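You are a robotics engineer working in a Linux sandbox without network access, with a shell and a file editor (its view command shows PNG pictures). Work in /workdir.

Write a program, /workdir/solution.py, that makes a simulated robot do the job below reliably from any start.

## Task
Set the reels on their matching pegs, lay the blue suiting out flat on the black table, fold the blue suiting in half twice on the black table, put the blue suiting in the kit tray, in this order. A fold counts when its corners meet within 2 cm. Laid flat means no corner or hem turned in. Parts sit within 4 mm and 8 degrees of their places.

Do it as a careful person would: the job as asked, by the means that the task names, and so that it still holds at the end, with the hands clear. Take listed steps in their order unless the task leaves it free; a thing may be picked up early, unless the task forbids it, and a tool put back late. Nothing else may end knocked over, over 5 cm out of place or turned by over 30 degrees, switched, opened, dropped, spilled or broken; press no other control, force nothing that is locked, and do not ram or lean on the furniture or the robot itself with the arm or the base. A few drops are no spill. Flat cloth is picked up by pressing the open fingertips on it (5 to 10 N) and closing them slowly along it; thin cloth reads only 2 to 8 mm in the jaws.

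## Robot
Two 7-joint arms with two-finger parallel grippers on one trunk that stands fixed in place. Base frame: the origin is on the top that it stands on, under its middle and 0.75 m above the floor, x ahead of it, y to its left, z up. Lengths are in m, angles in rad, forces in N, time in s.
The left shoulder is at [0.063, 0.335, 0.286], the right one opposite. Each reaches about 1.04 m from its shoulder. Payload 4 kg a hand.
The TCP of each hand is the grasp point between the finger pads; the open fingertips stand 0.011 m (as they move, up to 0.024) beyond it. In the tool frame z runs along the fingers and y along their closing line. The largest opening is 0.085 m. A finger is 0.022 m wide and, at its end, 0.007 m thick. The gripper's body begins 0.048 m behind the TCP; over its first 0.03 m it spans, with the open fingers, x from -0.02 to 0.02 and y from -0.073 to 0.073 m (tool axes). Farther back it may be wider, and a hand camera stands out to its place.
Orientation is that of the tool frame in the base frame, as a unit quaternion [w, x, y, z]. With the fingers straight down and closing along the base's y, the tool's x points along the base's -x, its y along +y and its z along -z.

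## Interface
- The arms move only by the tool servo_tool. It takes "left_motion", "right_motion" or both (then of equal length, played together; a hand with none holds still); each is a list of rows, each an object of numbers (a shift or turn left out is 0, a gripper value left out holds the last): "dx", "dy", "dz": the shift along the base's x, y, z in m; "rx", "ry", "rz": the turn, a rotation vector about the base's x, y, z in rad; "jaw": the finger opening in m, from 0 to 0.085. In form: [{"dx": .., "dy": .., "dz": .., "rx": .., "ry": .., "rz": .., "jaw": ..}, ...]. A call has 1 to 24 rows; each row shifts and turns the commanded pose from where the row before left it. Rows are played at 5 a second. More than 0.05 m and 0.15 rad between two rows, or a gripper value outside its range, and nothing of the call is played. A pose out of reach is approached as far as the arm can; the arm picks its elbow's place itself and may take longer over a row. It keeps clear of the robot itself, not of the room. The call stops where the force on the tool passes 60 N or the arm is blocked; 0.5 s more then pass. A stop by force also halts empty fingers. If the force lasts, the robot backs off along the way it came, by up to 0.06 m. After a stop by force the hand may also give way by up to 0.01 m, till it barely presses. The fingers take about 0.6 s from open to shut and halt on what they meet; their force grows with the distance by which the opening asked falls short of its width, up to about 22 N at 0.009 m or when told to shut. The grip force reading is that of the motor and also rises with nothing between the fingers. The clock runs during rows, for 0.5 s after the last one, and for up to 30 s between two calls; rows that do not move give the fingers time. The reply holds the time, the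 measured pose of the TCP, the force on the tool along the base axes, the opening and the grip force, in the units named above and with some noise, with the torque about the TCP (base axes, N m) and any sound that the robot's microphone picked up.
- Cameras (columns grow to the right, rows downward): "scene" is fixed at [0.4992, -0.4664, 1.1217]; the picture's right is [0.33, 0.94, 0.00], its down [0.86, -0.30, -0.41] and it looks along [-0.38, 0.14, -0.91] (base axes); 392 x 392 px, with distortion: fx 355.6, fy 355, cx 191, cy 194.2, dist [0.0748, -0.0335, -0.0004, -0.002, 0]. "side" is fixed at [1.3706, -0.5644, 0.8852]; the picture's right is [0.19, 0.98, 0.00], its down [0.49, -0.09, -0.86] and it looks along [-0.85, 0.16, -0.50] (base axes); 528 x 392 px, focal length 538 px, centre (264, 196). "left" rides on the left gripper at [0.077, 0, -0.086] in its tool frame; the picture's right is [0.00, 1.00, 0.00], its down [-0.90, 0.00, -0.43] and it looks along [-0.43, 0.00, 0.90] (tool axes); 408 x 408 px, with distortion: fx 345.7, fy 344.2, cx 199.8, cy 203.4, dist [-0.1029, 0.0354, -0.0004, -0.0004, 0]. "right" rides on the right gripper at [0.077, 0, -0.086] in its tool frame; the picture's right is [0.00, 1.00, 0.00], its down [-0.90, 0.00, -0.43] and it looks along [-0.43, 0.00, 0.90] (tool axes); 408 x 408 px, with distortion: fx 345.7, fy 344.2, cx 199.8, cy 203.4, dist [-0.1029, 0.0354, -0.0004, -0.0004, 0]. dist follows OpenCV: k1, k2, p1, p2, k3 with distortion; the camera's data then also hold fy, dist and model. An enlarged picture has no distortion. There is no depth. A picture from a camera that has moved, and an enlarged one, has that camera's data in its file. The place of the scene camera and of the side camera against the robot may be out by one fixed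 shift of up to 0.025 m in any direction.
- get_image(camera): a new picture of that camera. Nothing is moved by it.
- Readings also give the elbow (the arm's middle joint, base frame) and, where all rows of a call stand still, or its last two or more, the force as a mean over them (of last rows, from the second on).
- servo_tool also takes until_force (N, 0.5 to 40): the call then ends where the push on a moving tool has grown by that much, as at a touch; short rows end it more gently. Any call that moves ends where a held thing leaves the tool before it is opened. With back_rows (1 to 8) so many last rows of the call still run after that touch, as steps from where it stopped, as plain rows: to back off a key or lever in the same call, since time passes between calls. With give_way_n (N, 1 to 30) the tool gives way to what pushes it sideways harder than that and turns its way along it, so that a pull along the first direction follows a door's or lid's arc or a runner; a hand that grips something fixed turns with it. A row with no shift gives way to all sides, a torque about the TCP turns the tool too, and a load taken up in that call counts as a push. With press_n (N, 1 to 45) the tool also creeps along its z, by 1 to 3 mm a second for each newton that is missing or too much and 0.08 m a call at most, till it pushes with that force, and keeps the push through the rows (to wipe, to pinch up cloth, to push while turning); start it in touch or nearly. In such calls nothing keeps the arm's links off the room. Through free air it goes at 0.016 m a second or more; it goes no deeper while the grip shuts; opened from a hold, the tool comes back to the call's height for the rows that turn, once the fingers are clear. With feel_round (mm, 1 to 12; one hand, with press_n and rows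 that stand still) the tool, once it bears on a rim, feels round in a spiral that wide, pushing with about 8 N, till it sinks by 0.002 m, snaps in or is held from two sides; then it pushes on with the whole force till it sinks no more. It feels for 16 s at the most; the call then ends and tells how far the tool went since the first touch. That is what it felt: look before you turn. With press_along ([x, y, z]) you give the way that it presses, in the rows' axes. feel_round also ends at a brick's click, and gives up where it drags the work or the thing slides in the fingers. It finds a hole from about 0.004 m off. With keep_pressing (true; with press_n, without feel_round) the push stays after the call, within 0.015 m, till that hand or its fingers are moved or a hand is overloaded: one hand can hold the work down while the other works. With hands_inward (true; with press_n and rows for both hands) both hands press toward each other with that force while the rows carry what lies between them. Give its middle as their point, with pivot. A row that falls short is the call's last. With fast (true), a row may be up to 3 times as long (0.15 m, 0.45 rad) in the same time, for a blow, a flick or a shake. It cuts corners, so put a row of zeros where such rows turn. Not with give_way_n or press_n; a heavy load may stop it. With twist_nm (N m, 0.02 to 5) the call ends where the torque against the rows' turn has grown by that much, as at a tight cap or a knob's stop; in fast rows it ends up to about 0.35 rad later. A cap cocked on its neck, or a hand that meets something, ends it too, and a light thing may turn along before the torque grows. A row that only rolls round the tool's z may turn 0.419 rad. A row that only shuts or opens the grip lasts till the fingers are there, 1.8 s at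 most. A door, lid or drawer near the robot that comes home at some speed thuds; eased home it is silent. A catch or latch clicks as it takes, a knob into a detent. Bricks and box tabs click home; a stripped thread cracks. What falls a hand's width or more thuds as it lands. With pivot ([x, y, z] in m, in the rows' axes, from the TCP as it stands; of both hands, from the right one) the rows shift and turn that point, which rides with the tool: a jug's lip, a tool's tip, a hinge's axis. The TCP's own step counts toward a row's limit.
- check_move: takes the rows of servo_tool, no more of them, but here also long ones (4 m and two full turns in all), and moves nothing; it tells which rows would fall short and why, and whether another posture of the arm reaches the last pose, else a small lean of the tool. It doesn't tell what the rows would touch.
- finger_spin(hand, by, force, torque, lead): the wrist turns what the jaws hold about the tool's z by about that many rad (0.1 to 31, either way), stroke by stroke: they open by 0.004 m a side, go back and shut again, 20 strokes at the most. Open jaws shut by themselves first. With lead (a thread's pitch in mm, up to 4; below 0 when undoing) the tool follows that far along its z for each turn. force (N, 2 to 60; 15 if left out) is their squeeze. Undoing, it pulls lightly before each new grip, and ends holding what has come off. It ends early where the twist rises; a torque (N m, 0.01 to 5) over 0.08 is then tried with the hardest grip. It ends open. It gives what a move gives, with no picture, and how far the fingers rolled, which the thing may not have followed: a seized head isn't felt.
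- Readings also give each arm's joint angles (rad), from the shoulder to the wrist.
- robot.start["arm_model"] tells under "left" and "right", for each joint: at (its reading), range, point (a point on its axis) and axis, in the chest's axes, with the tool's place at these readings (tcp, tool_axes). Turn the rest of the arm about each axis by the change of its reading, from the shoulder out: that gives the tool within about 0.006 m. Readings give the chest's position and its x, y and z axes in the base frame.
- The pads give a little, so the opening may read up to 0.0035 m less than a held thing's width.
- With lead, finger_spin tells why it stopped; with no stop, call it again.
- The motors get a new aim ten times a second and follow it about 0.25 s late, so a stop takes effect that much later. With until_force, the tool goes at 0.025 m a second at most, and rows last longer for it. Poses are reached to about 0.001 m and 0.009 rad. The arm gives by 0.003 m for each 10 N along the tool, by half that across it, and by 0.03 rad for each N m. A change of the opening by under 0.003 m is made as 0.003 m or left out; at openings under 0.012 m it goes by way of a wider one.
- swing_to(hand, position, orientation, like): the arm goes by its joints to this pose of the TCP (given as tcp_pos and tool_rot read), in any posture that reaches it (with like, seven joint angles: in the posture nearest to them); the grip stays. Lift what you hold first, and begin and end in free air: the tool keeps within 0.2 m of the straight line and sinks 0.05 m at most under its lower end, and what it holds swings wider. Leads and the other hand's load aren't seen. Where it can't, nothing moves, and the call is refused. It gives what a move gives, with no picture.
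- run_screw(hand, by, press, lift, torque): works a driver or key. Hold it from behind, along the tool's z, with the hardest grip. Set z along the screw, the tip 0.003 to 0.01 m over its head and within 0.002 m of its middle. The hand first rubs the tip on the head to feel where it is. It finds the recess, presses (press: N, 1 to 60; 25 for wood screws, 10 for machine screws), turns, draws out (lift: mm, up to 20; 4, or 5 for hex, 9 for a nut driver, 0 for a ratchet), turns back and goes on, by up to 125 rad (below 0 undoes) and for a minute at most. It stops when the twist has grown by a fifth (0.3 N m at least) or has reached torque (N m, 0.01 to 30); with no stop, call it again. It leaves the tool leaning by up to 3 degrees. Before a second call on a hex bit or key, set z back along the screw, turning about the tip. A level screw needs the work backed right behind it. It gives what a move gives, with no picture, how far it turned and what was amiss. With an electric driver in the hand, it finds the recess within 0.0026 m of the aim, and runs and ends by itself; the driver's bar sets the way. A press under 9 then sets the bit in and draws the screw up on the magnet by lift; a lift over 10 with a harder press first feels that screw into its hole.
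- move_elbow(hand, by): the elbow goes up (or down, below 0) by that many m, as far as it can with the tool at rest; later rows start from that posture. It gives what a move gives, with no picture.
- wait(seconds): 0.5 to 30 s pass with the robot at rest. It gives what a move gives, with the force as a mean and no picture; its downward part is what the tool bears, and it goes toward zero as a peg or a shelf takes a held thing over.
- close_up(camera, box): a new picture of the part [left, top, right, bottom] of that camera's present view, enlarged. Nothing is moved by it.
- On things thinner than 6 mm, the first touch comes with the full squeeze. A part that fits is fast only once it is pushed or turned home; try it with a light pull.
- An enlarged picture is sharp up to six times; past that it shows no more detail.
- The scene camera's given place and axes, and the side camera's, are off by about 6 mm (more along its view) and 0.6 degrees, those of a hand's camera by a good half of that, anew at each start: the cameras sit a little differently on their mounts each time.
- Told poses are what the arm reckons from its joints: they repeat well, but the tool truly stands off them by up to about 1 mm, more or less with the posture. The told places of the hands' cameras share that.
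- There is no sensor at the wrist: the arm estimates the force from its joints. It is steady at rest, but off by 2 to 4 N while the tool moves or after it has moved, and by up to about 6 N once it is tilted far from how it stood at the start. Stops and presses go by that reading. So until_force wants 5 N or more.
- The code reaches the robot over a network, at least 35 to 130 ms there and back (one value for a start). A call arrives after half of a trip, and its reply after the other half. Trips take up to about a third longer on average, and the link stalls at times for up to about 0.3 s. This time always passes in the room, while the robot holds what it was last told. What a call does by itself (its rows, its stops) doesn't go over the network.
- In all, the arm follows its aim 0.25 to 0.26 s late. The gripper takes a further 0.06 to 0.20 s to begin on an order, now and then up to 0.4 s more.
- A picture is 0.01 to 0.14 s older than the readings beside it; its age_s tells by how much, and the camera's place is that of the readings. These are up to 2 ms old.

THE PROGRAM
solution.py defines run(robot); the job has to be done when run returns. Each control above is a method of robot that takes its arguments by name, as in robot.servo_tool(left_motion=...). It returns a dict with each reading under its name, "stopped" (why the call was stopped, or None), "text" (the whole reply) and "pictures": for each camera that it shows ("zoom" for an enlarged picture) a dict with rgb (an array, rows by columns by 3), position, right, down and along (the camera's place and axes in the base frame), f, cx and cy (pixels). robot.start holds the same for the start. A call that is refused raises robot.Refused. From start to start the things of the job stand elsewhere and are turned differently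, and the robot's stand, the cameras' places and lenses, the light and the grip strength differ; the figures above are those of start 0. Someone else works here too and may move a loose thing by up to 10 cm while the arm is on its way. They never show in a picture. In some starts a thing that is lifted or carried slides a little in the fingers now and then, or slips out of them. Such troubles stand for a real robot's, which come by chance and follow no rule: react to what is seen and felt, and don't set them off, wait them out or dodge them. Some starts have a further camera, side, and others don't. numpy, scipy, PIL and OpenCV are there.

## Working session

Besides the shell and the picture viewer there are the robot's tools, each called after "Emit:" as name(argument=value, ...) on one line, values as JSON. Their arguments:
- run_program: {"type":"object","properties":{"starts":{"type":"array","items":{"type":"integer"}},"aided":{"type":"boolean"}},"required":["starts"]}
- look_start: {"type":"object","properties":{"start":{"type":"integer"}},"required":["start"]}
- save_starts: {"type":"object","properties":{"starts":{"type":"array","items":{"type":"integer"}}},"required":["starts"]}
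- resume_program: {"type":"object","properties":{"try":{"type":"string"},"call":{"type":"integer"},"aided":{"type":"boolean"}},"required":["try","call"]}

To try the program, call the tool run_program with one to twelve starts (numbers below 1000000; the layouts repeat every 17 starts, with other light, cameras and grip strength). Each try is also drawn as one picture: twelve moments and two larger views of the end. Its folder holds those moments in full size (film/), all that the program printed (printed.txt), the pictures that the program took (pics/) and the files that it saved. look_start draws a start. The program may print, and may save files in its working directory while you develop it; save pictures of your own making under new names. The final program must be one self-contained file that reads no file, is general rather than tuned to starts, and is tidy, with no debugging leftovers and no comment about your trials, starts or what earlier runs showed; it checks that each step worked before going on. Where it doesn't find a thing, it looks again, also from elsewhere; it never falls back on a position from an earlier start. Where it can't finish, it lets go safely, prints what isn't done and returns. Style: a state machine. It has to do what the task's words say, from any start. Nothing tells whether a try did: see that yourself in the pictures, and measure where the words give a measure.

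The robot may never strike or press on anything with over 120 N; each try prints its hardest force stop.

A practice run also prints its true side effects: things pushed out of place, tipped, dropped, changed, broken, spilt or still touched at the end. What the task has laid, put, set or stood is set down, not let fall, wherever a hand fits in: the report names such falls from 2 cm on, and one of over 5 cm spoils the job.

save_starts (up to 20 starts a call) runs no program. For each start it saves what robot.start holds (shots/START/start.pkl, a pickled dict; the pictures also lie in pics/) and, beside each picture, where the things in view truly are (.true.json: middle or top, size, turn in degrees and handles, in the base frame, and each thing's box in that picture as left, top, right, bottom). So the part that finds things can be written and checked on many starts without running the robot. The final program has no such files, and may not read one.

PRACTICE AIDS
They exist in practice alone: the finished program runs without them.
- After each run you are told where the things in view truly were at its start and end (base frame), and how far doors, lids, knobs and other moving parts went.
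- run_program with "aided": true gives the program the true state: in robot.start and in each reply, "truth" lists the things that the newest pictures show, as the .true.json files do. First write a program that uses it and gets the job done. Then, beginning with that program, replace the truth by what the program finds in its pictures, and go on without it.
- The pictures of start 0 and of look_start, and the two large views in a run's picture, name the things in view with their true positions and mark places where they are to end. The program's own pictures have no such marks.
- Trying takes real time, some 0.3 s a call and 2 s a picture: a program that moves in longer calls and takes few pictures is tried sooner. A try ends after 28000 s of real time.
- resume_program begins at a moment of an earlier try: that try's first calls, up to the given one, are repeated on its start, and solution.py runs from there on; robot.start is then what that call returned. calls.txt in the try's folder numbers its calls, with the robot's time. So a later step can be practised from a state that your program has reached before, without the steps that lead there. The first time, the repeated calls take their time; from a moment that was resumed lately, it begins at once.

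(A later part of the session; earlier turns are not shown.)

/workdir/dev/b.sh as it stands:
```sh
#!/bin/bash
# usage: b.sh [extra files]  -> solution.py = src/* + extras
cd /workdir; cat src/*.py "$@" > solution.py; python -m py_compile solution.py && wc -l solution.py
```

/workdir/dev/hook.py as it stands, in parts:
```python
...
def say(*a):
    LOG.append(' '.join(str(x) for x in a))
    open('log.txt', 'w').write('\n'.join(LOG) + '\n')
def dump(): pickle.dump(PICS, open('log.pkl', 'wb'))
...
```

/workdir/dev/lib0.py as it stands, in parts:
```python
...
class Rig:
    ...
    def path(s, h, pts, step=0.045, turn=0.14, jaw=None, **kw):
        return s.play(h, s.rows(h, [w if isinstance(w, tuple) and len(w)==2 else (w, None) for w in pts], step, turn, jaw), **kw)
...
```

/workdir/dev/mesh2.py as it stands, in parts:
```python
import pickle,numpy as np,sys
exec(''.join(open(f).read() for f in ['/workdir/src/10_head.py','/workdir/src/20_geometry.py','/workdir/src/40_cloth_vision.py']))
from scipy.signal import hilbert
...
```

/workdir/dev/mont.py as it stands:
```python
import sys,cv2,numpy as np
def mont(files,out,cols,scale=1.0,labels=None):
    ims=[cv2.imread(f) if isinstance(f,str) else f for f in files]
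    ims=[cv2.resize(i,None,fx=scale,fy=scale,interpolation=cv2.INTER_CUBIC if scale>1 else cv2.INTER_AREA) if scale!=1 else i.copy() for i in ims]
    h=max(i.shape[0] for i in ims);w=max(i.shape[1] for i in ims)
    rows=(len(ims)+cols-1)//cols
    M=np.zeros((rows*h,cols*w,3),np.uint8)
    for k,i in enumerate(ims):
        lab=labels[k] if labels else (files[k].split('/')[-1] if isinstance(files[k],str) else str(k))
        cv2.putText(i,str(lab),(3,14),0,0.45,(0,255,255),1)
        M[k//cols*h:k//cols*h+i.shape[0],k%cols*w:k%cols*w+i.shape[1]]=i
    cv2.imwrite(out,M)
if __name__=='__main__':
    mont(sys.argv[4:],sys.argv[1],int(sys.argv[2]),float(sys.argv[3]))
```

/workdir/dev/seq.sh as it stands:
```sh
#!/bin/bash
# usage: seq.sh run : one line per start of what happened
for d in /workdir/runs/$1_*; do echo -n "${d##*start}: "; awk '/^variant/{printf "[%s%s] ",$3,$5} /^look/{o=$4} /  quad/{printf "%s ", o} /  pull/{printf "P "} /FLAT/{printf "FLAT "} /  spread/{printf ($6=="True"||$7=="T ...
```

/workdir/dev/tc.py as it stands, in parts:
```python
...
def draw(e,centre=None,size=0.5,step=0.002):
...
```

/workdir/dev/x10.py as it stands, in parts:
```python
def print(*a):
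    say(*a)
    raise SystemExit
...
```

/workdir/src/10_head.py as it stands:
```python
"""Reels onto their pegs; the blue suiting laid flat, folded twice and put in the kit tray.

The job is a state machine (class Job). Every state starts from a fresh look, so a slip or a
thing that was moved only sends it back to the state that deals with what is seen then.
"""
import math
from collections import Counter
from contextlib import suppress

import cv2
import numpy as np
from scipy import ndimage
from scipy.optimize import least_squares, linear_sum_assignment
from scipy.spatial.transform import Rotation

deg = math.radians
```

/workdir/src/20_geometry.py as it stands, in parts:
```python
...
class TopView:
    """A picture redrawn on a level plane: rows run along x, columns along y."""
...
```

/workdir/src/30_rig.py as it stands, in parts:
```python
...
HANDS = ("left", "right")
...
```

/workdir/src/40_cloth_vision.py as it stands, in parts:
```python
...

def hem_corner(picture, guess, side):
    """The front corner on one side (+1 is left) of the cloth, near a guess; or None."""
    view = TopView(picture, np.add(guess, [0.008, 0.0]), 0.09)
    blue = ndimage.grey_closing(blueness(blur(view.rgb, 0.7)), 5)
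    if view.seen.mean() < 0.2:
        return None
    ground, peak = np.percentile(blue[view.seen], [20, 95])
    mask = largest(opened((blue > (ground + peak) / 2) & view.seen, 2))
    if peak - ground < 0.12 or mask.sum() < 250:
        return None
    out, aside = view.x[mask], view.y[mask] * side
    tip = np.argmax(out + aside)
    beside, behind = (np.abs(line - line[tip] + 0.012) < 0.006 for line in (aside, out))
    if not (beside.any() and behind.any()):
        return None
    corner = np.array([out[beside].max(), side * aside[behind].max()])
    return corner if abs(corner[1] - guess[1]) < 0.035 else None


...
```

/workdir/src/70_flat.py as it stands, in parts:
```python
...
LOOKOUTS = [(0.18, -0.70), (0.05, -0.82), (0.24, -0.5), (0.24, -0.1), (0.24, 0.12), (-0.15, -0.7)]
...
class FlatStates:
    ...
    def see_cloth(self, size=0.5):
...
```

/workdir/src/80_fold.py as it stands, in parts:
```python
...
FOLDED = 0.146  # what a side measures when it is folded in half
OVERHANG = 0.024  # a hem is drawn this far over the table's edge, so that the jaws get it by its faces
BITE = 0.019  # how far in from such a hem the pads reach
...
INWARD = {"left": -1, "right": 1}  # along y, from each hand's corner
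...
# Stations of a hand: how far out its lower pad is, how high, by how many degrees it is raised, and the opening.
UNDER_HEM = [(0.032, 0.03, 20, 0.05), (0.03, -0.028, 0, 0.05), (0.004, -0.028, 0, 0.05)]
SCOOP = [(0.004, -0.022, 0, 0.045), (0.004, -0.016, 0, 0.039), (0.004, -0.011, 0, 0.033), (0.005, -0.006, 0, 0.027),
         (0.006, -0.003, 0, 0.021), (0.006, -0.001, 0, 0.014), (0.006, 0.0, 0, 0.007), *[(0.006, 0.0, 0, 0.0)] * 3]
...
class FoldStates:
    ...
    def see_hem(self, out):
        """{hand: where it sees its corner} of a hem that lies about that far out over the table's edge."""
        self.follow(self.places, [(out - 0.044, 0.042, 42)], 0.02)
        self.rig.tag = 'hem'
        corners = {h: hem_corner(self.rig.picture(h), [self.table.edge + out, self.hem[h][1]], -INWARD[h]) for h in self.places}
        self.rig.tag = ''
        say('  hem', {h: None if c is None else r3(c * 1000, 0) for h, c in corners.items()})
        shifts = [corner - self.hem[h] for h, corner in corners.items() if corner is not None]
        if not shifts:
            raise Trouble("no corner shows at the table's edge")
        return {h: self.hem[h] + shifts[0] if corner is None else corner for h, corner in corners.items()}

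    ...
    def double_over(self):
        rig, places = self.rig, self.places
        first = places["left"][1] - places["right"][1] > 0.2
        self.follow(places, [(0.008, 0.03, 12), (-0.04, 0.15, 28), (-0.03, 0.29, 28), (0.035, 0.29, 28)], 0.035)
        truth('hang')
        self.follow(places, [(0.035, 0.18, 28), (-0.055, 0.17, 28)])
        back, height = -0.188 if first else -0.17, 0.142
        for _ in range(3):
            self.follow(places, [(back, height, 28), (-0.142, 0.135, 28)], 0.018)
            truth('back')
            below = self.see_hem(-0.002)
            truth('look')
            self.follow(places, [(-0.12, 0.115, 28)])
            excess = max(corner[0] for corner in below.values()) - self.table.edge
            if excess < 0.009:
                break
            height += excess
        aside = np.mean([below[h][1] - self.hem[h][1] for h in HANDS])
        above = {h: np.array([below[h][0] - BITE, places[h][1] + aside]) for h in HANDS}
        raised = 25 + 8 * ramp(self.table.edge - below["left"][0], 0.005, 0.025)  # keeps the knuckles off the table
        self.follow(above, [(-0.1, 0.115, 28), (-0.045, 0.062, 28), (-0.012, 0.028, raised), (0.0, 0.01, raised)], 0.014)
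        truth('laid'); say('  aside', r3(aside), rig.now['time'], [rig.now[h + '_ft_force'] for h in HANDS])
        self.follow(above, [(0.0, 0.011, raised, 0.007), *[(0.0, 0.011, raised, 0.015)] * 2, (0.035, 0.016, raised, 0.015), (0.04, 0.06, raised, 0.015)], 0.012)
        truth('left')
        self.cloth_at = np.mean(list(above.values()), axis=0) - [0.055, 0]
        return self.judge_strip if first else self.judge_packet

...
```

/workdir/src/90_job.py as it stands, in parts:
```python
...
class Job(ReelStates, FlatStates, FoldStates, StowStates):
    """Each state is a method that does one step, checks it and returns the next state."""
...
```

```bash
cd /workdir && python - <<'EOF'
p='src/80_fold.py'; s=open(p).read()
s=s.replace("OVERHANG = 0.024 ","OVERHANG = 0.023 ")
s=s.replace('''UNDER_HEM = [(0.032, 0.03, 20, 0.05), (0.03, -0.028, 0, 0.05), (0.004, -0.028, 0, 0.05)]
SCOOP = [(0.004, -0.022, 0, 0.045),''','''UNDER_HEM = [(0.032, 0.03, 20, 0.054), (0.03, -0.032, 0, 0.054), (0.004, -0.032, 0, 0.054)]
SCOOP = [(0.004, -0.023, 0, 0.046),''')
s=s.replace("[self.table.edge + out, self.hem[h][1]], -INWARD[h]) for","[self.table.edge + out, self.hem[h][1]], -INWARD[h], max(out, 0)) for")
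s=s.replace('''        back, height = -0.188 if first else -0.17, 0.142
''','''        back, height = -0.192 if first else -0.186, 0.142
''')
s=s.replace("below = self.see_hem(-0.002)","below = self.see_hem(-0.012)")
s=s.replace("            height += excess\n","            height += 0.6 * excess\n")
open(p,'w').write(s)
p='src/40_cloth_vision.py'; s=open(p).read()
s=s.replace('''def hem_corner(picture, guess, side):
    """The front corner on one side (+1 is left) of the cloth, near a guess; or None."""''','''def hem_corner(picture, guess, side, droop):
    """The front corner on one side (+1 is left) of the cloth, near a guess; or None. Its y is read
    behind the length that droops."""''')
s=s.replace('''    view = TopView(picture, np.add(guess, [0.008, 0.0]), 0.09)''','''    view = TopView(picture, guess, 0.1)''')
s=s.replace('''    beside, behind = (np.abs(line - line[tip] + 0.012) < 0.006 for line in (aside, out))''','''    beside, behind = np.abs(aside - aside[tip] + 0.012) < 0.006, np.abs(out - out[tip] + 0.012 + droop) < 0.006''')
open(p,'w').write(s)
EOF
python - <<'EOF'
import pickle,glob,numpy as np,sys
src=''.join(open(f).read() for f in sorted(glob.glob('/workdir/src/*.py')))
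exec(src)
for r in ['048','050','052','053']:
    L=pickle.load(open(glob.glob('/workdir/runs/%s*/log.pkl'%r)[0],'rb'))
    for k,e in enumerate(L):
        if e['tag']=='hem':
            h=e['cam']; p=e['pic']; tcp=np.array(e['tcp'][h][0]); first=tcp[0]>0.36
            C=[np.array(t['own_corners']) for t in e['truth'] if t['name']=='blue suiting']
            g=[0.3796+(0.023 if first else -0.012), tcp[1]+(0.02 if h=='left' else -0.02)]
            c=hem_corner(p,g,1 if h=='left' else -1,0.023 if first else 0)
            print(r,k,h,first,None if c is None else (c*1000).round(), [(x*1000).round().tolist() for x in C[0] if abs(x[1]-g[1])<0.05] if C else '')
EOF
```

```text
048 3 left True [ 397. -420.] [[107.0, -418.0, 1.0], [398.0, -421.0, -10.0]]
048 4 right True [ 402. -715.] [[398.0, -712.0, -10.0], [111.0, -711.0, 0.0]]
048 5 left False [ 365. -416.] [[371.0, -416.0, 5.0], [346.0, -422.0, 58.0]]
048 6 right False [ 370. -714.] [[352.0, -710.0, 57.0], [369.0, -709.0, 0.0]]
050 3 left True [ 397. -419.] [[108.0, -418.0, 1.0], [398.0, -422.0, -10.0]]
050 4 right True [ 403. -714.] [[398.0, -711.0, -10.0], [111.0, -711.0, 0.0]]
050 5 left False [ 366. -416.] [[371.0, -416.0, 5.0], [339.0, -423.0, 57.0]]
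050 6 right False [ 370. -714.] [[344.0, -709.0, 57.0], [369.0, -709.0, 0.0]]
052 3 left True [ 397. -420.] []
052 4 right True [ 405. -570.] [[113.0, -571.0, 1.0], [113.0, -572.0, 0.0], [400.0, -565.0, -21.0], [399.0, -557.0, -18.0]]
052 5 left False [ 347. -417.] []
052 6 right False [ 354. -564.] [[352.0, -559.0, 0.0], [351.0, -560.0, 1.0], [347.0, -563.0, 61.0], [345.0, -554.0, 60.0]]
053 3 left True [ 395. -419.] []
053 4 right True [ 404. -571.] [[116.0, -580.0, 1.0], [116.0, -581.0, 0.0], [397.0, -564.0, -26.0], [398.0, -555.0, -21.0]]
053 5 left False [ 390. -412.] []
053 6 right False [ 398. -564.] [[395.0, -558.0, -27.0], [398.0, -559.0, -23.0], [335.0, -561.0, 43.0], [345.0, -551.0, 63.0]]
053 7 left False [ 382. -414.] []
053 8 right False [ 388. -564.] [[388.0, -561.0, 0.0], [386.0, -561.0, 1.0], [336.0, -560.0, 43.0], [346.0, -551.0, 62.0]]
053 9 left False [ 348. -416.] []
053 10 right False [ 358. -562.] [[356.0, -558.0, 0.0], [354.0, -557.0, 1.0], [336.0, -562.0, 43.0], [346.0, -552.0, 62.0]]
```

```bash
cd /workdir && python - <<'EOF'
p='src/80_fold.py'; s=open(p).read()
s=s.replace('''        aside = np.mean([below[h][1] - self.hem[h][1] for h in HANDS])
''','''        aside = np.mean([below[h][1] - self.hem[h][1] for h in HANDS])
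        aside -= np.clip(aside, -0.004, 0.004)  # that much may be the sight's error
''')
open(p,'w').write(s)
EOF
cat > dev/x17.py <<'EOF'
def run(robot):
    global TIME_LIMIT, LOOKOUTS
    TIME_LIMIT = 500; LOOKOUTS = LOOKOUTS[:2]
    job = Job(robot); job.table.fronts = [0.3796] * 9; job.cloth_at = np.array([0.29, -0.49])
    Job.recover = Job.unfold = lambda self: None
    try:
        job.cloth = job.see_cloth(0.3); job.done = 3
        job.run()
    finally:
        say(dict(job.visits), job.rig.now['time'], job.rig.now['text'][:100])
        dump()
EOF
dev/b.sh dev/hook.py dev/x17.py; tail -5 runs/053*/calls.txt
```

```text
1484 solution.py
114 238.2 s close_up
115 238.4 s close_up
116 243.7 s servo_tool
117 244.7 s servo_tool
118 244.8 s close_up
```

Emit:
resume_program(try="053_start305", call=114, aided=true)

```text
start 305: the program ran to its end; ended at 375 s after 86 calls; force stops 0; side effects: none; picture: runs/054_start305/film.png
truly, at the start (base frame, m): kit tray middle [0.234, -0.107, 0.02], turned 1.0 degrees; cream thread reel middle [0.286, -0.176, 0.031], turned 1.0 degrees; teal thread reel middle [0.18, -0.17, 0.031], turned 1.0 degrees; orange thread reel middle [0.192, -0.088, 0.031], turned 1.0 degrees; purple thread reel middle [0.29, -0.094, 0.031], turned 1.0 degrees; blue suiting middle [0.037, -0.708, 0.012], its own corners [[-0.043, -0.736, 0.0], [-0.028, -0.631, 0.0], [0.005, -0.647, 0.034], [0.156, -0.796, 0.0]], 35% lying open; black table top [-0.057, -0.129, 0.0], turned 90.0 degrees; kit tray top [0.235, -0.137, 0.005], turned 1.0 degrees
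truly, at the end (base frame, m): kit tray middle [0.234, -0.107, 0.02], turned 1.0 degrees; cream thread reel middle [0.149, 0.004, 0.031], turned 2.0 degrees; teal thread reel middle [0.204, 0.006, 0.031], turned 1.0 degrees; orange thread reel middle [0.259, 0.007, 0.031], turned 14.0 degrees; purple thread reel middle [0.314, 0.008, 0.031], turned 2.0 degrees; blue suiting middle [0.241, -0.134, 0.007], its own corners [[0.318, -0.197, 0.005], [0.316, -0.199, 0.006], [0.321, -0.194, 0.006], [0.318, -0.188, 0.009]], 27% lying open; black table top [-0.057, -0.129, 0.0], turned 90.0 degrees; kit tray top [0.235, -0.137, 0.005], turned 1.0 degrees
done
```

```bash
cd /workdir; cat runs/054*/log.txt; cat runs/054*/printed.txt
```

```text
in hand 1 [[-1.3, 0.1]] disc [-0.3, -1.2] gap 0.0339 t 267.2
in hand 0 [[-0.3, 0.3]] disc [-0.2, -0.9] gap 0.0347 t 280.8
in hand 2 [[-0.2, -0.3]] disc [0.1, -1.4] gap 0.0347 t 295.7
in hand 3 [[-1.3, 0.5]] disc [-0.2, -1.2] gap 0.0347 t 309.8
   T pushed [[398, -559, -11], [396, -559, -9], [400, -554, -13], [404, -548, -6]] open 0.26 top 0.012 rel [[-2, -4, -1], [-4, -4, 1], [0, 1, -3], [4, 7, 4]] max 13
  hem {'right': [406.0, -563.0]}
   T open [[398, -559, -11], [397, -559, -9], [400, -554, -13], [404, -548, -6]] open 0.26 top 0.012 rel [[-2, -4, -1], [-3, -4, 1], [0, 1, -3], [4, 7, 4]] max 13
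   T gripped [[404, -556, -12], [403, -557, -7], [410, -551, -8], [408, -547, 1]] open 0.26 top 0.012 rel [[-2, -3, -6], [-3, -4, 0], [4, 2, -2], [2, 6, 8]] max 16
  gaps [0.0025] [[-1.0, -0.8, 4.8]] 354.1
   T hang [[328, -534, 213], [316, -549, 216], [317, -543, 220], [301, -546, 230]] open 0.11 top 0.236 rel [[12, 9, -7], [0, -6, -4], [2, 0, 0], [-14, -3, 10]] max 34
   T carried [[199, -169, 163], [192, -189, 167], [188, -187, 174], [171, -193, 184]] open 0.12 top 0.189 rel [[12, 16, -9], [4, -4, -5], [0, -2, 2], [-16, -8, 12]] max 42
   T laid [[318, -196, 13], [316, -196, 12], [321, -190, 15], [313, -187, 25]] open 0.26 top 0.032 rel [[1, -4, -3], [-1, -4, -4], [4, 2, -1], [-4, 5, 9]] max 16
  force [-0.8, -1.9, -1.6]
   T left [[318, -197, 5], [316, -199, 6], [321, -194, 6], [318, -188, 9]] open 0.27 top 0.017 rel [[0, -2, -2], [-2, -4, 0], [3, 0, 0], [0, 6, 2]] max 11
   T tray [[318, -197, 5], [316, -199, 6], [321, -194, 6], [318, -188, 9]] open 0.27 top 0.017 rel [[0, -2, -2], [-2, -4, 0], [3, 0, 0], [0, 6, 2]] max 11
look 18 open 0.27 top 0.017 [[318, -197, 5], [316, -199, 6], [321, -194, 6], [318, -188, 9]]
   T packet [[318, -197, 5], [316, -199, 6], [321, -194, 6], [318, -188, 9]] open 0.27 top 0.017 rel [[0, -2, -2], [-2, -4, 0], [3, 0, 0], [0, 6, 2]] max 11
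  packet [0.146, 0.146, 0.147, 0.147] [0.006, 0.002, 0.004] 0.247 t 371.8
  in tray [[-0.109, 0.059], [-0.095, -0.087], [0.051, -0.077], [0.038, 0.07]]
{'locate_tray': 1, 'survey_tray': 2, 'take_reel': 4, 'set_reel': 4, 'reels_done': 1, 'take_packet': 1, 'lay_packet': 1, 'judge_tray': 1} 374.8 2.58 times; it has an f, cx and cy of its own
done
```

View /workdir/runs/054_start305/film.png

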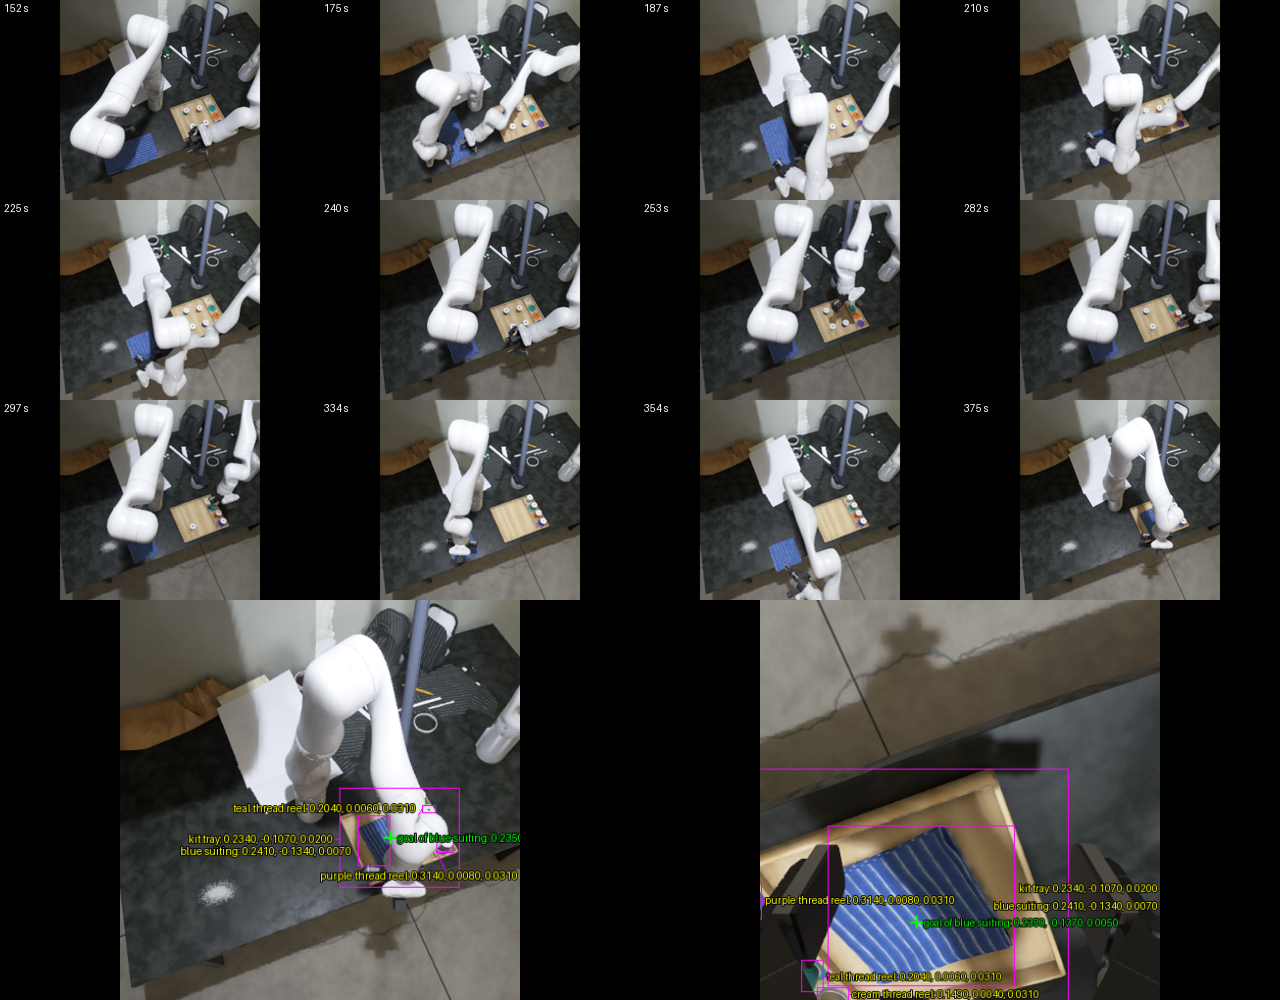

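```bash
cd /workdir
cp -r src src_bak_054; dev/seq.sh 042 | cut -c1-260; grep -h SHORT runs/042*/log.txt runs/039*/log.txt | cut -c1-260; cat runs/042*/printed.txt | sort | uniq -c
```

```text
421: [11] 0.28 P 0.3 s 0.93 W 0.99 FLAT strip strip strip strip packet packet packet packet packet packet t=401.2
422: [01] 0.28 P 0.45 s 1.0 FLAT 0.29 P 0.33 s 0.48 s 0.33 P 0.46 s 0.97 W 1.0 FLAT strip t=404.9
423: [10] 0.32 P 0.54 s 0.83 s 0.99 FLAT strip strip strip strip packet packet packet packet packet packet t=373.7
424: [11] 0.35 P 0.65 0.33 P 0.63 s 0.47 s 0.4 s 0.22 0.22 s 0.18 P 0.28 s 0.57 s 0.83 t=381.2
425: [00] 0.33 P 0.46 s 0.93 W 0.95 s 0.96 W 0.96 s 0.94 0.94 0.3 P 0.38 s 0.45 s t=397.3
426: [10] 0.28 P 0.57 s 0.87 s 0.99 W 1.0 FLAT strip strip strip t=269.9
427: [11] 0.32 P 0.78 W 0.93 s 0.99 FLAT strip strip strip t=214.5
428: [11] 0.29 P 0.67 s 0.99 FLAT strip strip strip strip packet t=218.7
429: [11] 0.37 P 0.77 W 0.99 FLAT strip strip strip strip packet packet packet packet packet packet t=342.8
430: [01] 0.29 P 0.68 s 0.99 FLAT strip strip strip t=161.7
431: [00] 0.33 P 0.84 W 0.97 s 0.75 s 0.75 s 0.81 s 0.83 P 0.29 s 0.77 s t=380.1
432: [10] 0.29 P 0.55 s 0.99 FLAT 0.99 FLAT 0.99 FLAT 0.99 FLAT 0.99 FLAT 0.99 FLAT 0.99 FLAT 0.99 FLAT 0.99 FLAT 0.99 FLAT 0.99 FLAT 0.99 FLAT 0.99 FLAT 0.99 FLAT 0.99 FLAT 0.99 FLAT strip strip t=383.8
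      2 draw_back: too little of the suiting lies on the table
     15 fold_square: the hands don't reach the fold line
      1 fold_square: the left hand fell short of its pose
      2 not done: fold it twice; put it in the tray
      3 not done: set the reels on their pegs; lay the suiting flat; fold it twice; put it in the tray
      2 pull_open: the right hand fell short of its pose
      1 spread: stopped in row 17 (left hand): the held thing left the tool; the commanded pose is now the measured one
      1 spread: stopped in row 3 (left hand): the held thing left the tool; the commanded pose is now the measured one
      3 spread: the left hand fell short of its pose
```

```bash
cd /workdir && cat dev/tc.py; python dev/tc.py 9 0.36 042 424,425,431; cat runs/042_start42[45]/printed.txt runs/042_start431/printed.txt; grep -v '^look\|in hand\|untwist' runs/042_start425/log.txt | cut -c1-150
```

```text
# usage: tc.py cols scale runprefix [starts] : cloth looks of a run with holds, one row per start
import sys,glob,pickle,os
sys.path.insert(0,'/workdir/dev')
from mont import mont
exec(''.join(open(f).read() for f in ['/workdir/src/10_head.py','/workdir/src/20_geometry.py']))
def draw(e,centre=None,size=0.5,step=0.002):
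    c=e.get('cloth')
    v=TopView(e['pic'],(c['centre'] if c else [0.2,-0.6]) if centre is None else centre,size,0.002,step)
    im=np.ascontiguousarray((255*(np.clip(v.rgb,0,255)/255)**0.7).astype(np.uint8)[...,::-1])
    px=lambda p:tuple(int(round(a)) for a in ((np.array(p[:2])-v.origin)/v.step)[::-1])
    if c:
        for p,h in zip(c['outline'],np.abs(c['hem'])): cv2.circle(im,px(p),0,(0,int(255*h),int(255*(1-h))),-1)
        for i in c['tips']: cv2.putText(im,'%d'%(9.99*c['corner'][i]),px(c['outline'][i]+0.014*unit(c['outline'][i]-c['centre'])+[0.007,-0.007]),0,0.4,(0,255,255),1)
    for t in e['truth'] or []:
        if t.get('name')=='blue suiting':
            for p in t['own_corners']: cv2.drawMarker(im,px(p),(255,0,255),cv2.MARKER_CROSS,7,1)
    for h,p in (e.get('holds') or {}).items():
        d=left_of(heading(p[3]))*0.02; cv2.line(im,px(p[:2]-d),px(p[:2]+d),(0,160,255) if h=='left' else (255,255,255),2)
    return im
if __name__=='__main__':
    cols=int(sys.argv[1]); ims=[];lab=[]
    pre=sys.argv[3] if sys.argv[3]!='L' else sorted(os.listdir('/workdir/runs'))[-1][:3]
    for r in sorted(glob.glob('/workdir/runs/'+pre+'*'),key=lambda r:int(r.split('start')[-1])):
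        s=r.split('start')[-1]
        if len(sys.argv)>4 and s not in sys.argv[4].split(','): continue
        if not os.path.exists(r+'/log.pkl'): continue
        for k,e in enumerate(pickle.load(open(r+'/log.pkl','rb'))):
            if 'cloth' in e: ims.append(draw(e)); lab.append('%s.%d'%(s,k))
        while len(ims)%cols and not os.environ.get('PACK'): ims.append(np.zeros((8,8,3),np.uint8)); lab.append('')
    mont(ims,'/workdir/view/a.png',cols,float(sys.argv[2]),lab)
spread: stopped in row 17 (left hand): the held thing left the tool; the commanded pose is now the measured one
spread: the left hand fell short of its pose
spread: the left hand fell short of its pose
draw_back: too little of the suiting lies on the table
pull_open: the right hand fell short of its pose
draw_back: too little of the suiting lies on the table
not done: set the reels on their pegs; lay the suiting flat; fold it twice; put it in the tray
pull_open: the right hand fell short of its pose
spread: stopped in row 3 (left hand): the held thing left the tool; the commanded pose is now the measured one
not done: set the reels on their pegs; lay the suiting flat; fold it twice; put it in the tray
not done: set the reels on their pegs; lay the suiting flat; fold it twice; put it in the tray
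variant lean 0 order 0
  quad [0.19, 0.193, 0.181, 0.17] [0.042, 0.017, 0.038] area 0.326 margin 0.03
  pull [0.002]
  quad [0.397, 0.289, 0.159, 0.413] [0.242, 0.007, 0.33] area 0.461 margin 0.057
  pair score 0.337 hem 0.7 [0.0, 0.8] False best 0.337 left [0.279, -0.461] [90.0, 22.0]
  spread [0.0015, 0.0024] span 0.225 False t 49.1
  back False [-0.073, 0.0]
  pin 0.0174 [0.1, 0.8, 7.4]
  slid 0.0175 [2.3, 0.4, 7.6]
  quad [0.286, 0.283, 0.295, 0.297] [0.062, 0.003, 0.017] area 0.896 margin -0.028
  pair score 0.522 hem 0.94 [1.0, 1.0] True best 0.525 left [0.111, -0.519] [66.0, 38.0]
  spread [0.0015, 0.0015] span 0.241 True t 92.1
  back True [-0.093, 0.022]
  pin 0.0176 [0.6, -0.7, 6.4]
  slid 0.0172 [2.6, -1.1, 7.7]
  quad [0.278, 0.293, 0.293, 0.292] [0.006, 0.002, 0.006] area 0.947 margin 0.03
  pair score 0.765 hem 0.95 [1.0, 1.0] False best 0.765 left [0.288, -0.455] [98.0, 22.0]
  spread [0.0015, 0.0015] span 0.264 False t 137.3
  back True [-0.1, 0.028]
  pin 0.0173 [-0.4, 1.0, 6.9]
  slid 0.0174 [2.0, -1.4, 8.8]
  quad [0.277, 0.293, 0.296, 0.291] [0.004, 0.004, 0.002] area 0.955 margin 0.028
  pair score 0.513 hem 0.93 [1.0, 1.0] True best 0.513 left [0.301, -0.468] [90.0, 30.0]
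  spread [0.0015, 0.002] span 0.256 True t 182.5
  back True [-0.099, 0.024]
  pin 0.0175 [-1.7, 0.3, 7.4]
  slid 0.0174 [2.7, -0.8, 8.6]
  quad [0.276, 0.295, 0.296, 0.29] [0.005, 0.004, 0.006] area 0.954 margin 0.028
  pair score 0.767 hem 0.94 [1.0, 1.0] False best 0.767 left [0.297, -0.464] [90.0, 30.0]
  spread [0.0015, 0.0015] span 0.264 False t 230.0
  back True [-0.097, 0.016]
  pin 0.0175 [0.8, 0.4, 7.6]
  slid 0.0176 [3.2, -0.9, 7.9]
  quad [0.277, 0.295, 0.292, 0.289] [0.004, 0.004, 0.0] area 0.948 margin 0.022
  quad [0.277, 0.294, 0.291, 0.289] [0.004, 0.005, 0.002] area 0.946 margin 0.022
  pair score 0.521 hem 0.94 [1.0, 1.0] True best 0.521 left [0.314, -0.479] [90.0, 30.0]
  quad [0.171, 0.265, 0.167, 0.148] [0.038, 0.013, 0.115] area 0.306 margin 0.075
  pull [0.0024]
  quad [0.182, 0.221, 0.095, 0.33] [0.03, 0.007, 0.022] area 0.371 margin 0.025
  pair score 0.27 hem 0.26 [0.2, 1.0] False best 0.27 left [0.295, -0.442] [66.0, 30.0]
  spread [0.0084, 0.002] span 0.319 False t 343.4
  back False [-0.157, 0.0]
  pin 0.018 [1.1, -0.6, 6.4]
  slid 0.0176 [3.3, -0.5, 7.9]
  quad [0.268, 0.338, 0.225, 0.037] [0.008, 0.03, 0.045] area 0.439 margin 0.068
  pair score 0.256 hem 0.34 [0.0, 0.6] False best 0.401 left [0.262, -0.505] [66.0, 38.0]
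  spread [0.002, 0.002] span 0.186 False t 388.5
{'judge_spread': 11, 'pull_open': 3, 'spread': 8, 'draw_back': 7, 'recover': 2} 397.3
```

View /workdir/view/a.png

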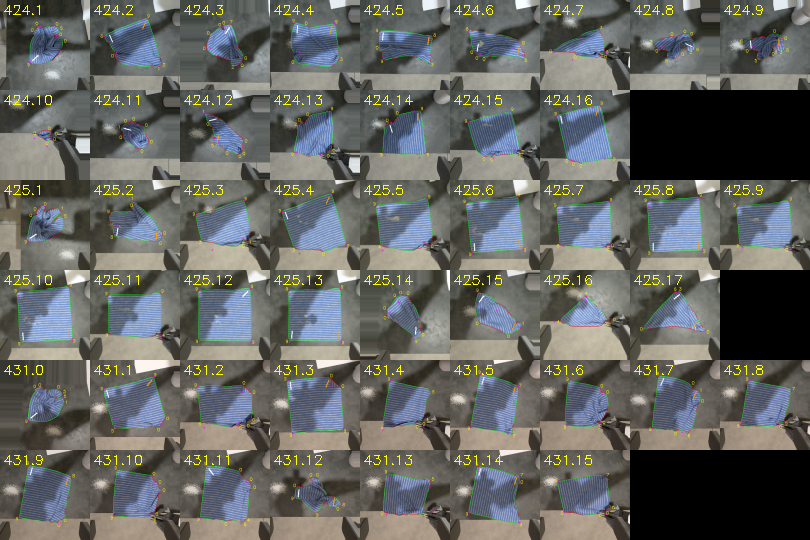

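```bash
cd /workdir && python - <<'EOF'
import sys,pickle,glob,numpy as np
sys.path.insert(0,'dev'); sys.argv=['x']
from tc import *
L=pickle.load(open('runs/042_start425/log.pkl','rb'))
ims=[draw(L[k],size=0.38,step=0.0009) for k in (4,6,8,10,12)]
L=pickle.load(open('runs/042_start431/log.pkl','rb'))
ims+=[draw(L[k],size=0.38,step=0.0009) for k in (3,)]
mont(ims,'view/a.png',3,1.0,['4','6','8','10','12','431.3'])
EOF
grep '^look' runs/042_start425/log.txt | sed -n 4,12p
```

```text
look 4 open 0.93 top 0.008 [[407, -677, -61], [178, -769, 2], [77, -497, 1], [361, -414, 0]]
look 5 open 0.87 top 0.023 [[174, -765, 0], [404, -734, -50], [362, -506, 8], [120, -485, 2]]
look 6 open 0.95 top 0.015 [[83, -743, 0], [346, -716, 0], [323, -430, 0], [30, -463, 2]]
look 7 open 0.81 top 0.028 [[181, -777, 0], [380, -748, -56], [378, -486, 0], [138, -489, 3]]
look 8 open 0.96 top 0.013 [[85, -749, 0], [347, -733, 0], [336, -447, 0], [42, -466, 2]]
look 9 open 0.83 top 0.024 [[181, -771, 0], [389, -746, -59], [395, -473, -10], [133, -486, 3]]
look 10 open 0.96 top 0.013 [[85, -747, 0], [347, -731, 0], [333, -444, 0], [39, -464, 3]]
look 11 open 0.8 top 0.015 [[178, -765, 0], [373, -756, -55], [397, -475, -14], [151, -478, 3]]
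look 12 open 0.94 top 0.013 [[85, -748, 0], [348, -749, 0], [352, -459, 0], [57, -465, 3]]
```

View /workdir/view/a.png

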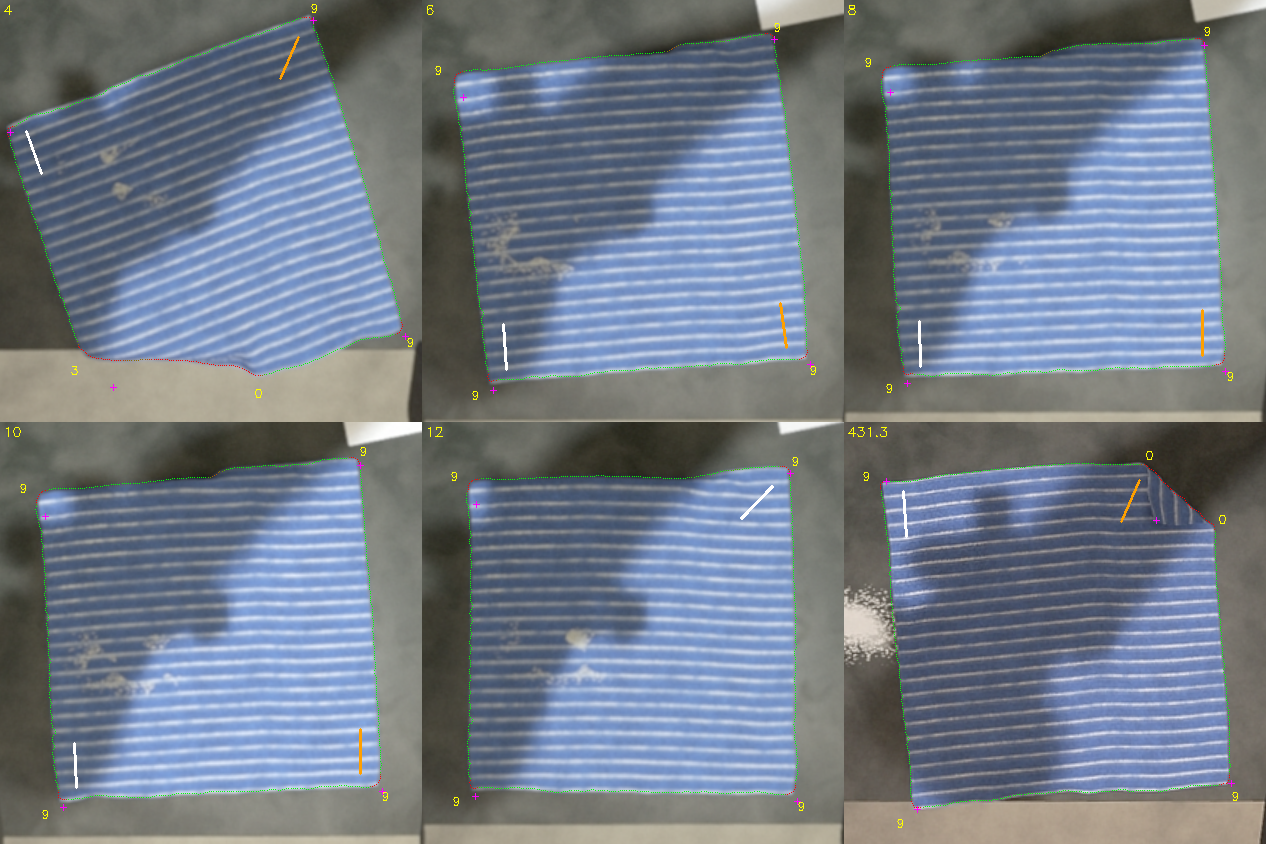

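```bash
cd /workdir && python - <<'EOF'
import pickle,glob,numpy as np
f=sorted(glob.glob('shots/*/start.pkl'))[0]
S=pickle.load(open(f,'rb'))
for h in ('left','right'): print(h,np.round(S['arm_model'][h]['range'],2).tolist())
EOF
cat dev/ik.py | head -40; grep -h "untwist" runs/042*/log.txt | head -20; grep -n "fell\|short" runs/042_start424/calls.txt | head
```

```text
left [[-3.05, 3.05], [-2.2, 2.2], [-3.05, 3.05], [0.03, 2.53], [-3.05, 3.05], [-2.04, 2.04], [-3.05, 3.05]]
right [[-3.05, 3.05], [-2.2, 2.2], [-3.05, 3.05], [0.03, 2.53], [-3.05, 3.05], [-2.04, 2.04], [-3.05, 3.05]]
import pickle,numpy as np
exec(''.join(open(f).read() for f in ['/workdir/src/10_head.py','/workdir/src/20_geometry.py']))
S=pickle.load(open('/workdir/shots/0/start.pkl','rb')); M=S['arm_model']; CH=np.array(S['chest position'])
def fk(h,q,all=False):
    m=M[h]; R=np.eye(3); t=np.zeros(3); pts=[]
    for a,p,ax,qq in zip(m['at'],m['point'],m['axis'],q):
        p=np.array(p); pts.append(R@p+t+CH); r=Rotation.from_rotvec(unit(ax)*(qq-a)).as_matrix()
        t=R@(p-r@p)+t; R=R@r
    T=R@np.array(m['tcp'])+t+CH; A=R@np.array(m['tool_axes']).T
    return (T,A,pts) if all else (T,A)
def ik(h,pos,A,q0=None,tries=6,seed=0):
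    rg=np.array([r if r else [-9,9] for r in M[h]['range']],float); best=None; rs=np.random.RandomState(seed)
    for k in range(tries):
        s=np.array(M[h]['at'] if q0 is None else q0,float)+(rs.randn(7)*0.7 if k else 0); s=np.clip(s,rg[:,0]+.06,rg[:,1]-.06)
        def f(q):
            T,R=fk(h,q); return np.r_[T-pos,0.2*Rotation.from_matrix(R@A.T).as_rotvec(),0.0005*q[2]]
        r=least_squares(f,s,bounds=(rg[:,0]+.05,rg[:,1]-.05),max_nfev=60)
        e=np.linalg.norm(r.fun[:6])
        if best is None or e<best[0]-1e-4: best=(e,r.x)
        if e<1e-3: break
    return best
if __name__=='__main__':
    for h in M: print(h,M[h])
    print(fk('right',M['right']['at']))
  untwist right [-2.79, -0.25, -2.0, 1.4, -0.02, 1.85, -2.35] [-0.46, 0.13, -0.0, 1.42, 0.14, 1.86, -2.67]
  untwist right [0.03, 0.7, 1.89, 1.37, -0.4, 1.89, -1.38] [-1.07, 0.21, -0.26, 1.33, 0.28, 1.81, -2.29]
  untwist right [0.07, -0.46, 0.98, 1.7, 0.16, 1.5, 0.82] [-0.91, -0.16, 0.5, 1.69, -0.21, 1.52, 1.33]
  untwist right [0.62, 0.31, 1.5, 1.45, -0.08, 1.85, -2.25] [-0.48, 0.13, -0.02, 1.42, 0.14, 1.86, -2.66]
  untwist right [-2.68, -0.38, -1.58, 1.44, -0.11, 1.83, -2.04] [-0.62, 0.09, -0.07, 1.46, 0.17, 1.84, -2.56]
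  untwist right [-0.94, 0.53, 0.87, 0.97, -0.1, 1.76, -1.44] [-1.35, 0.47, 0.01, 0.95, 0.3, 1.79, -1.73]
  untwist right [0.27, 0.71, 1.88, 1.35, -0.41, 1.97, -1.62] [-0.8, 0.22, -0.26, 1.31, 0.22, 1.87, -2.56]
  untwist right [0.68, 0.3, 1.51, 1.46, -0.07, 1.86, -2.3] [-0.44, 0.12, -0.01, 1.44, 0.13, 1.87, -2.7]
  untwist right [-0.36, 0.44, 1.05, 1.17, -0.09, 1.8, -1.78] [-0.94, 0.33, 0.04, 1.15, 0.24, 1.82, -2.13]
```

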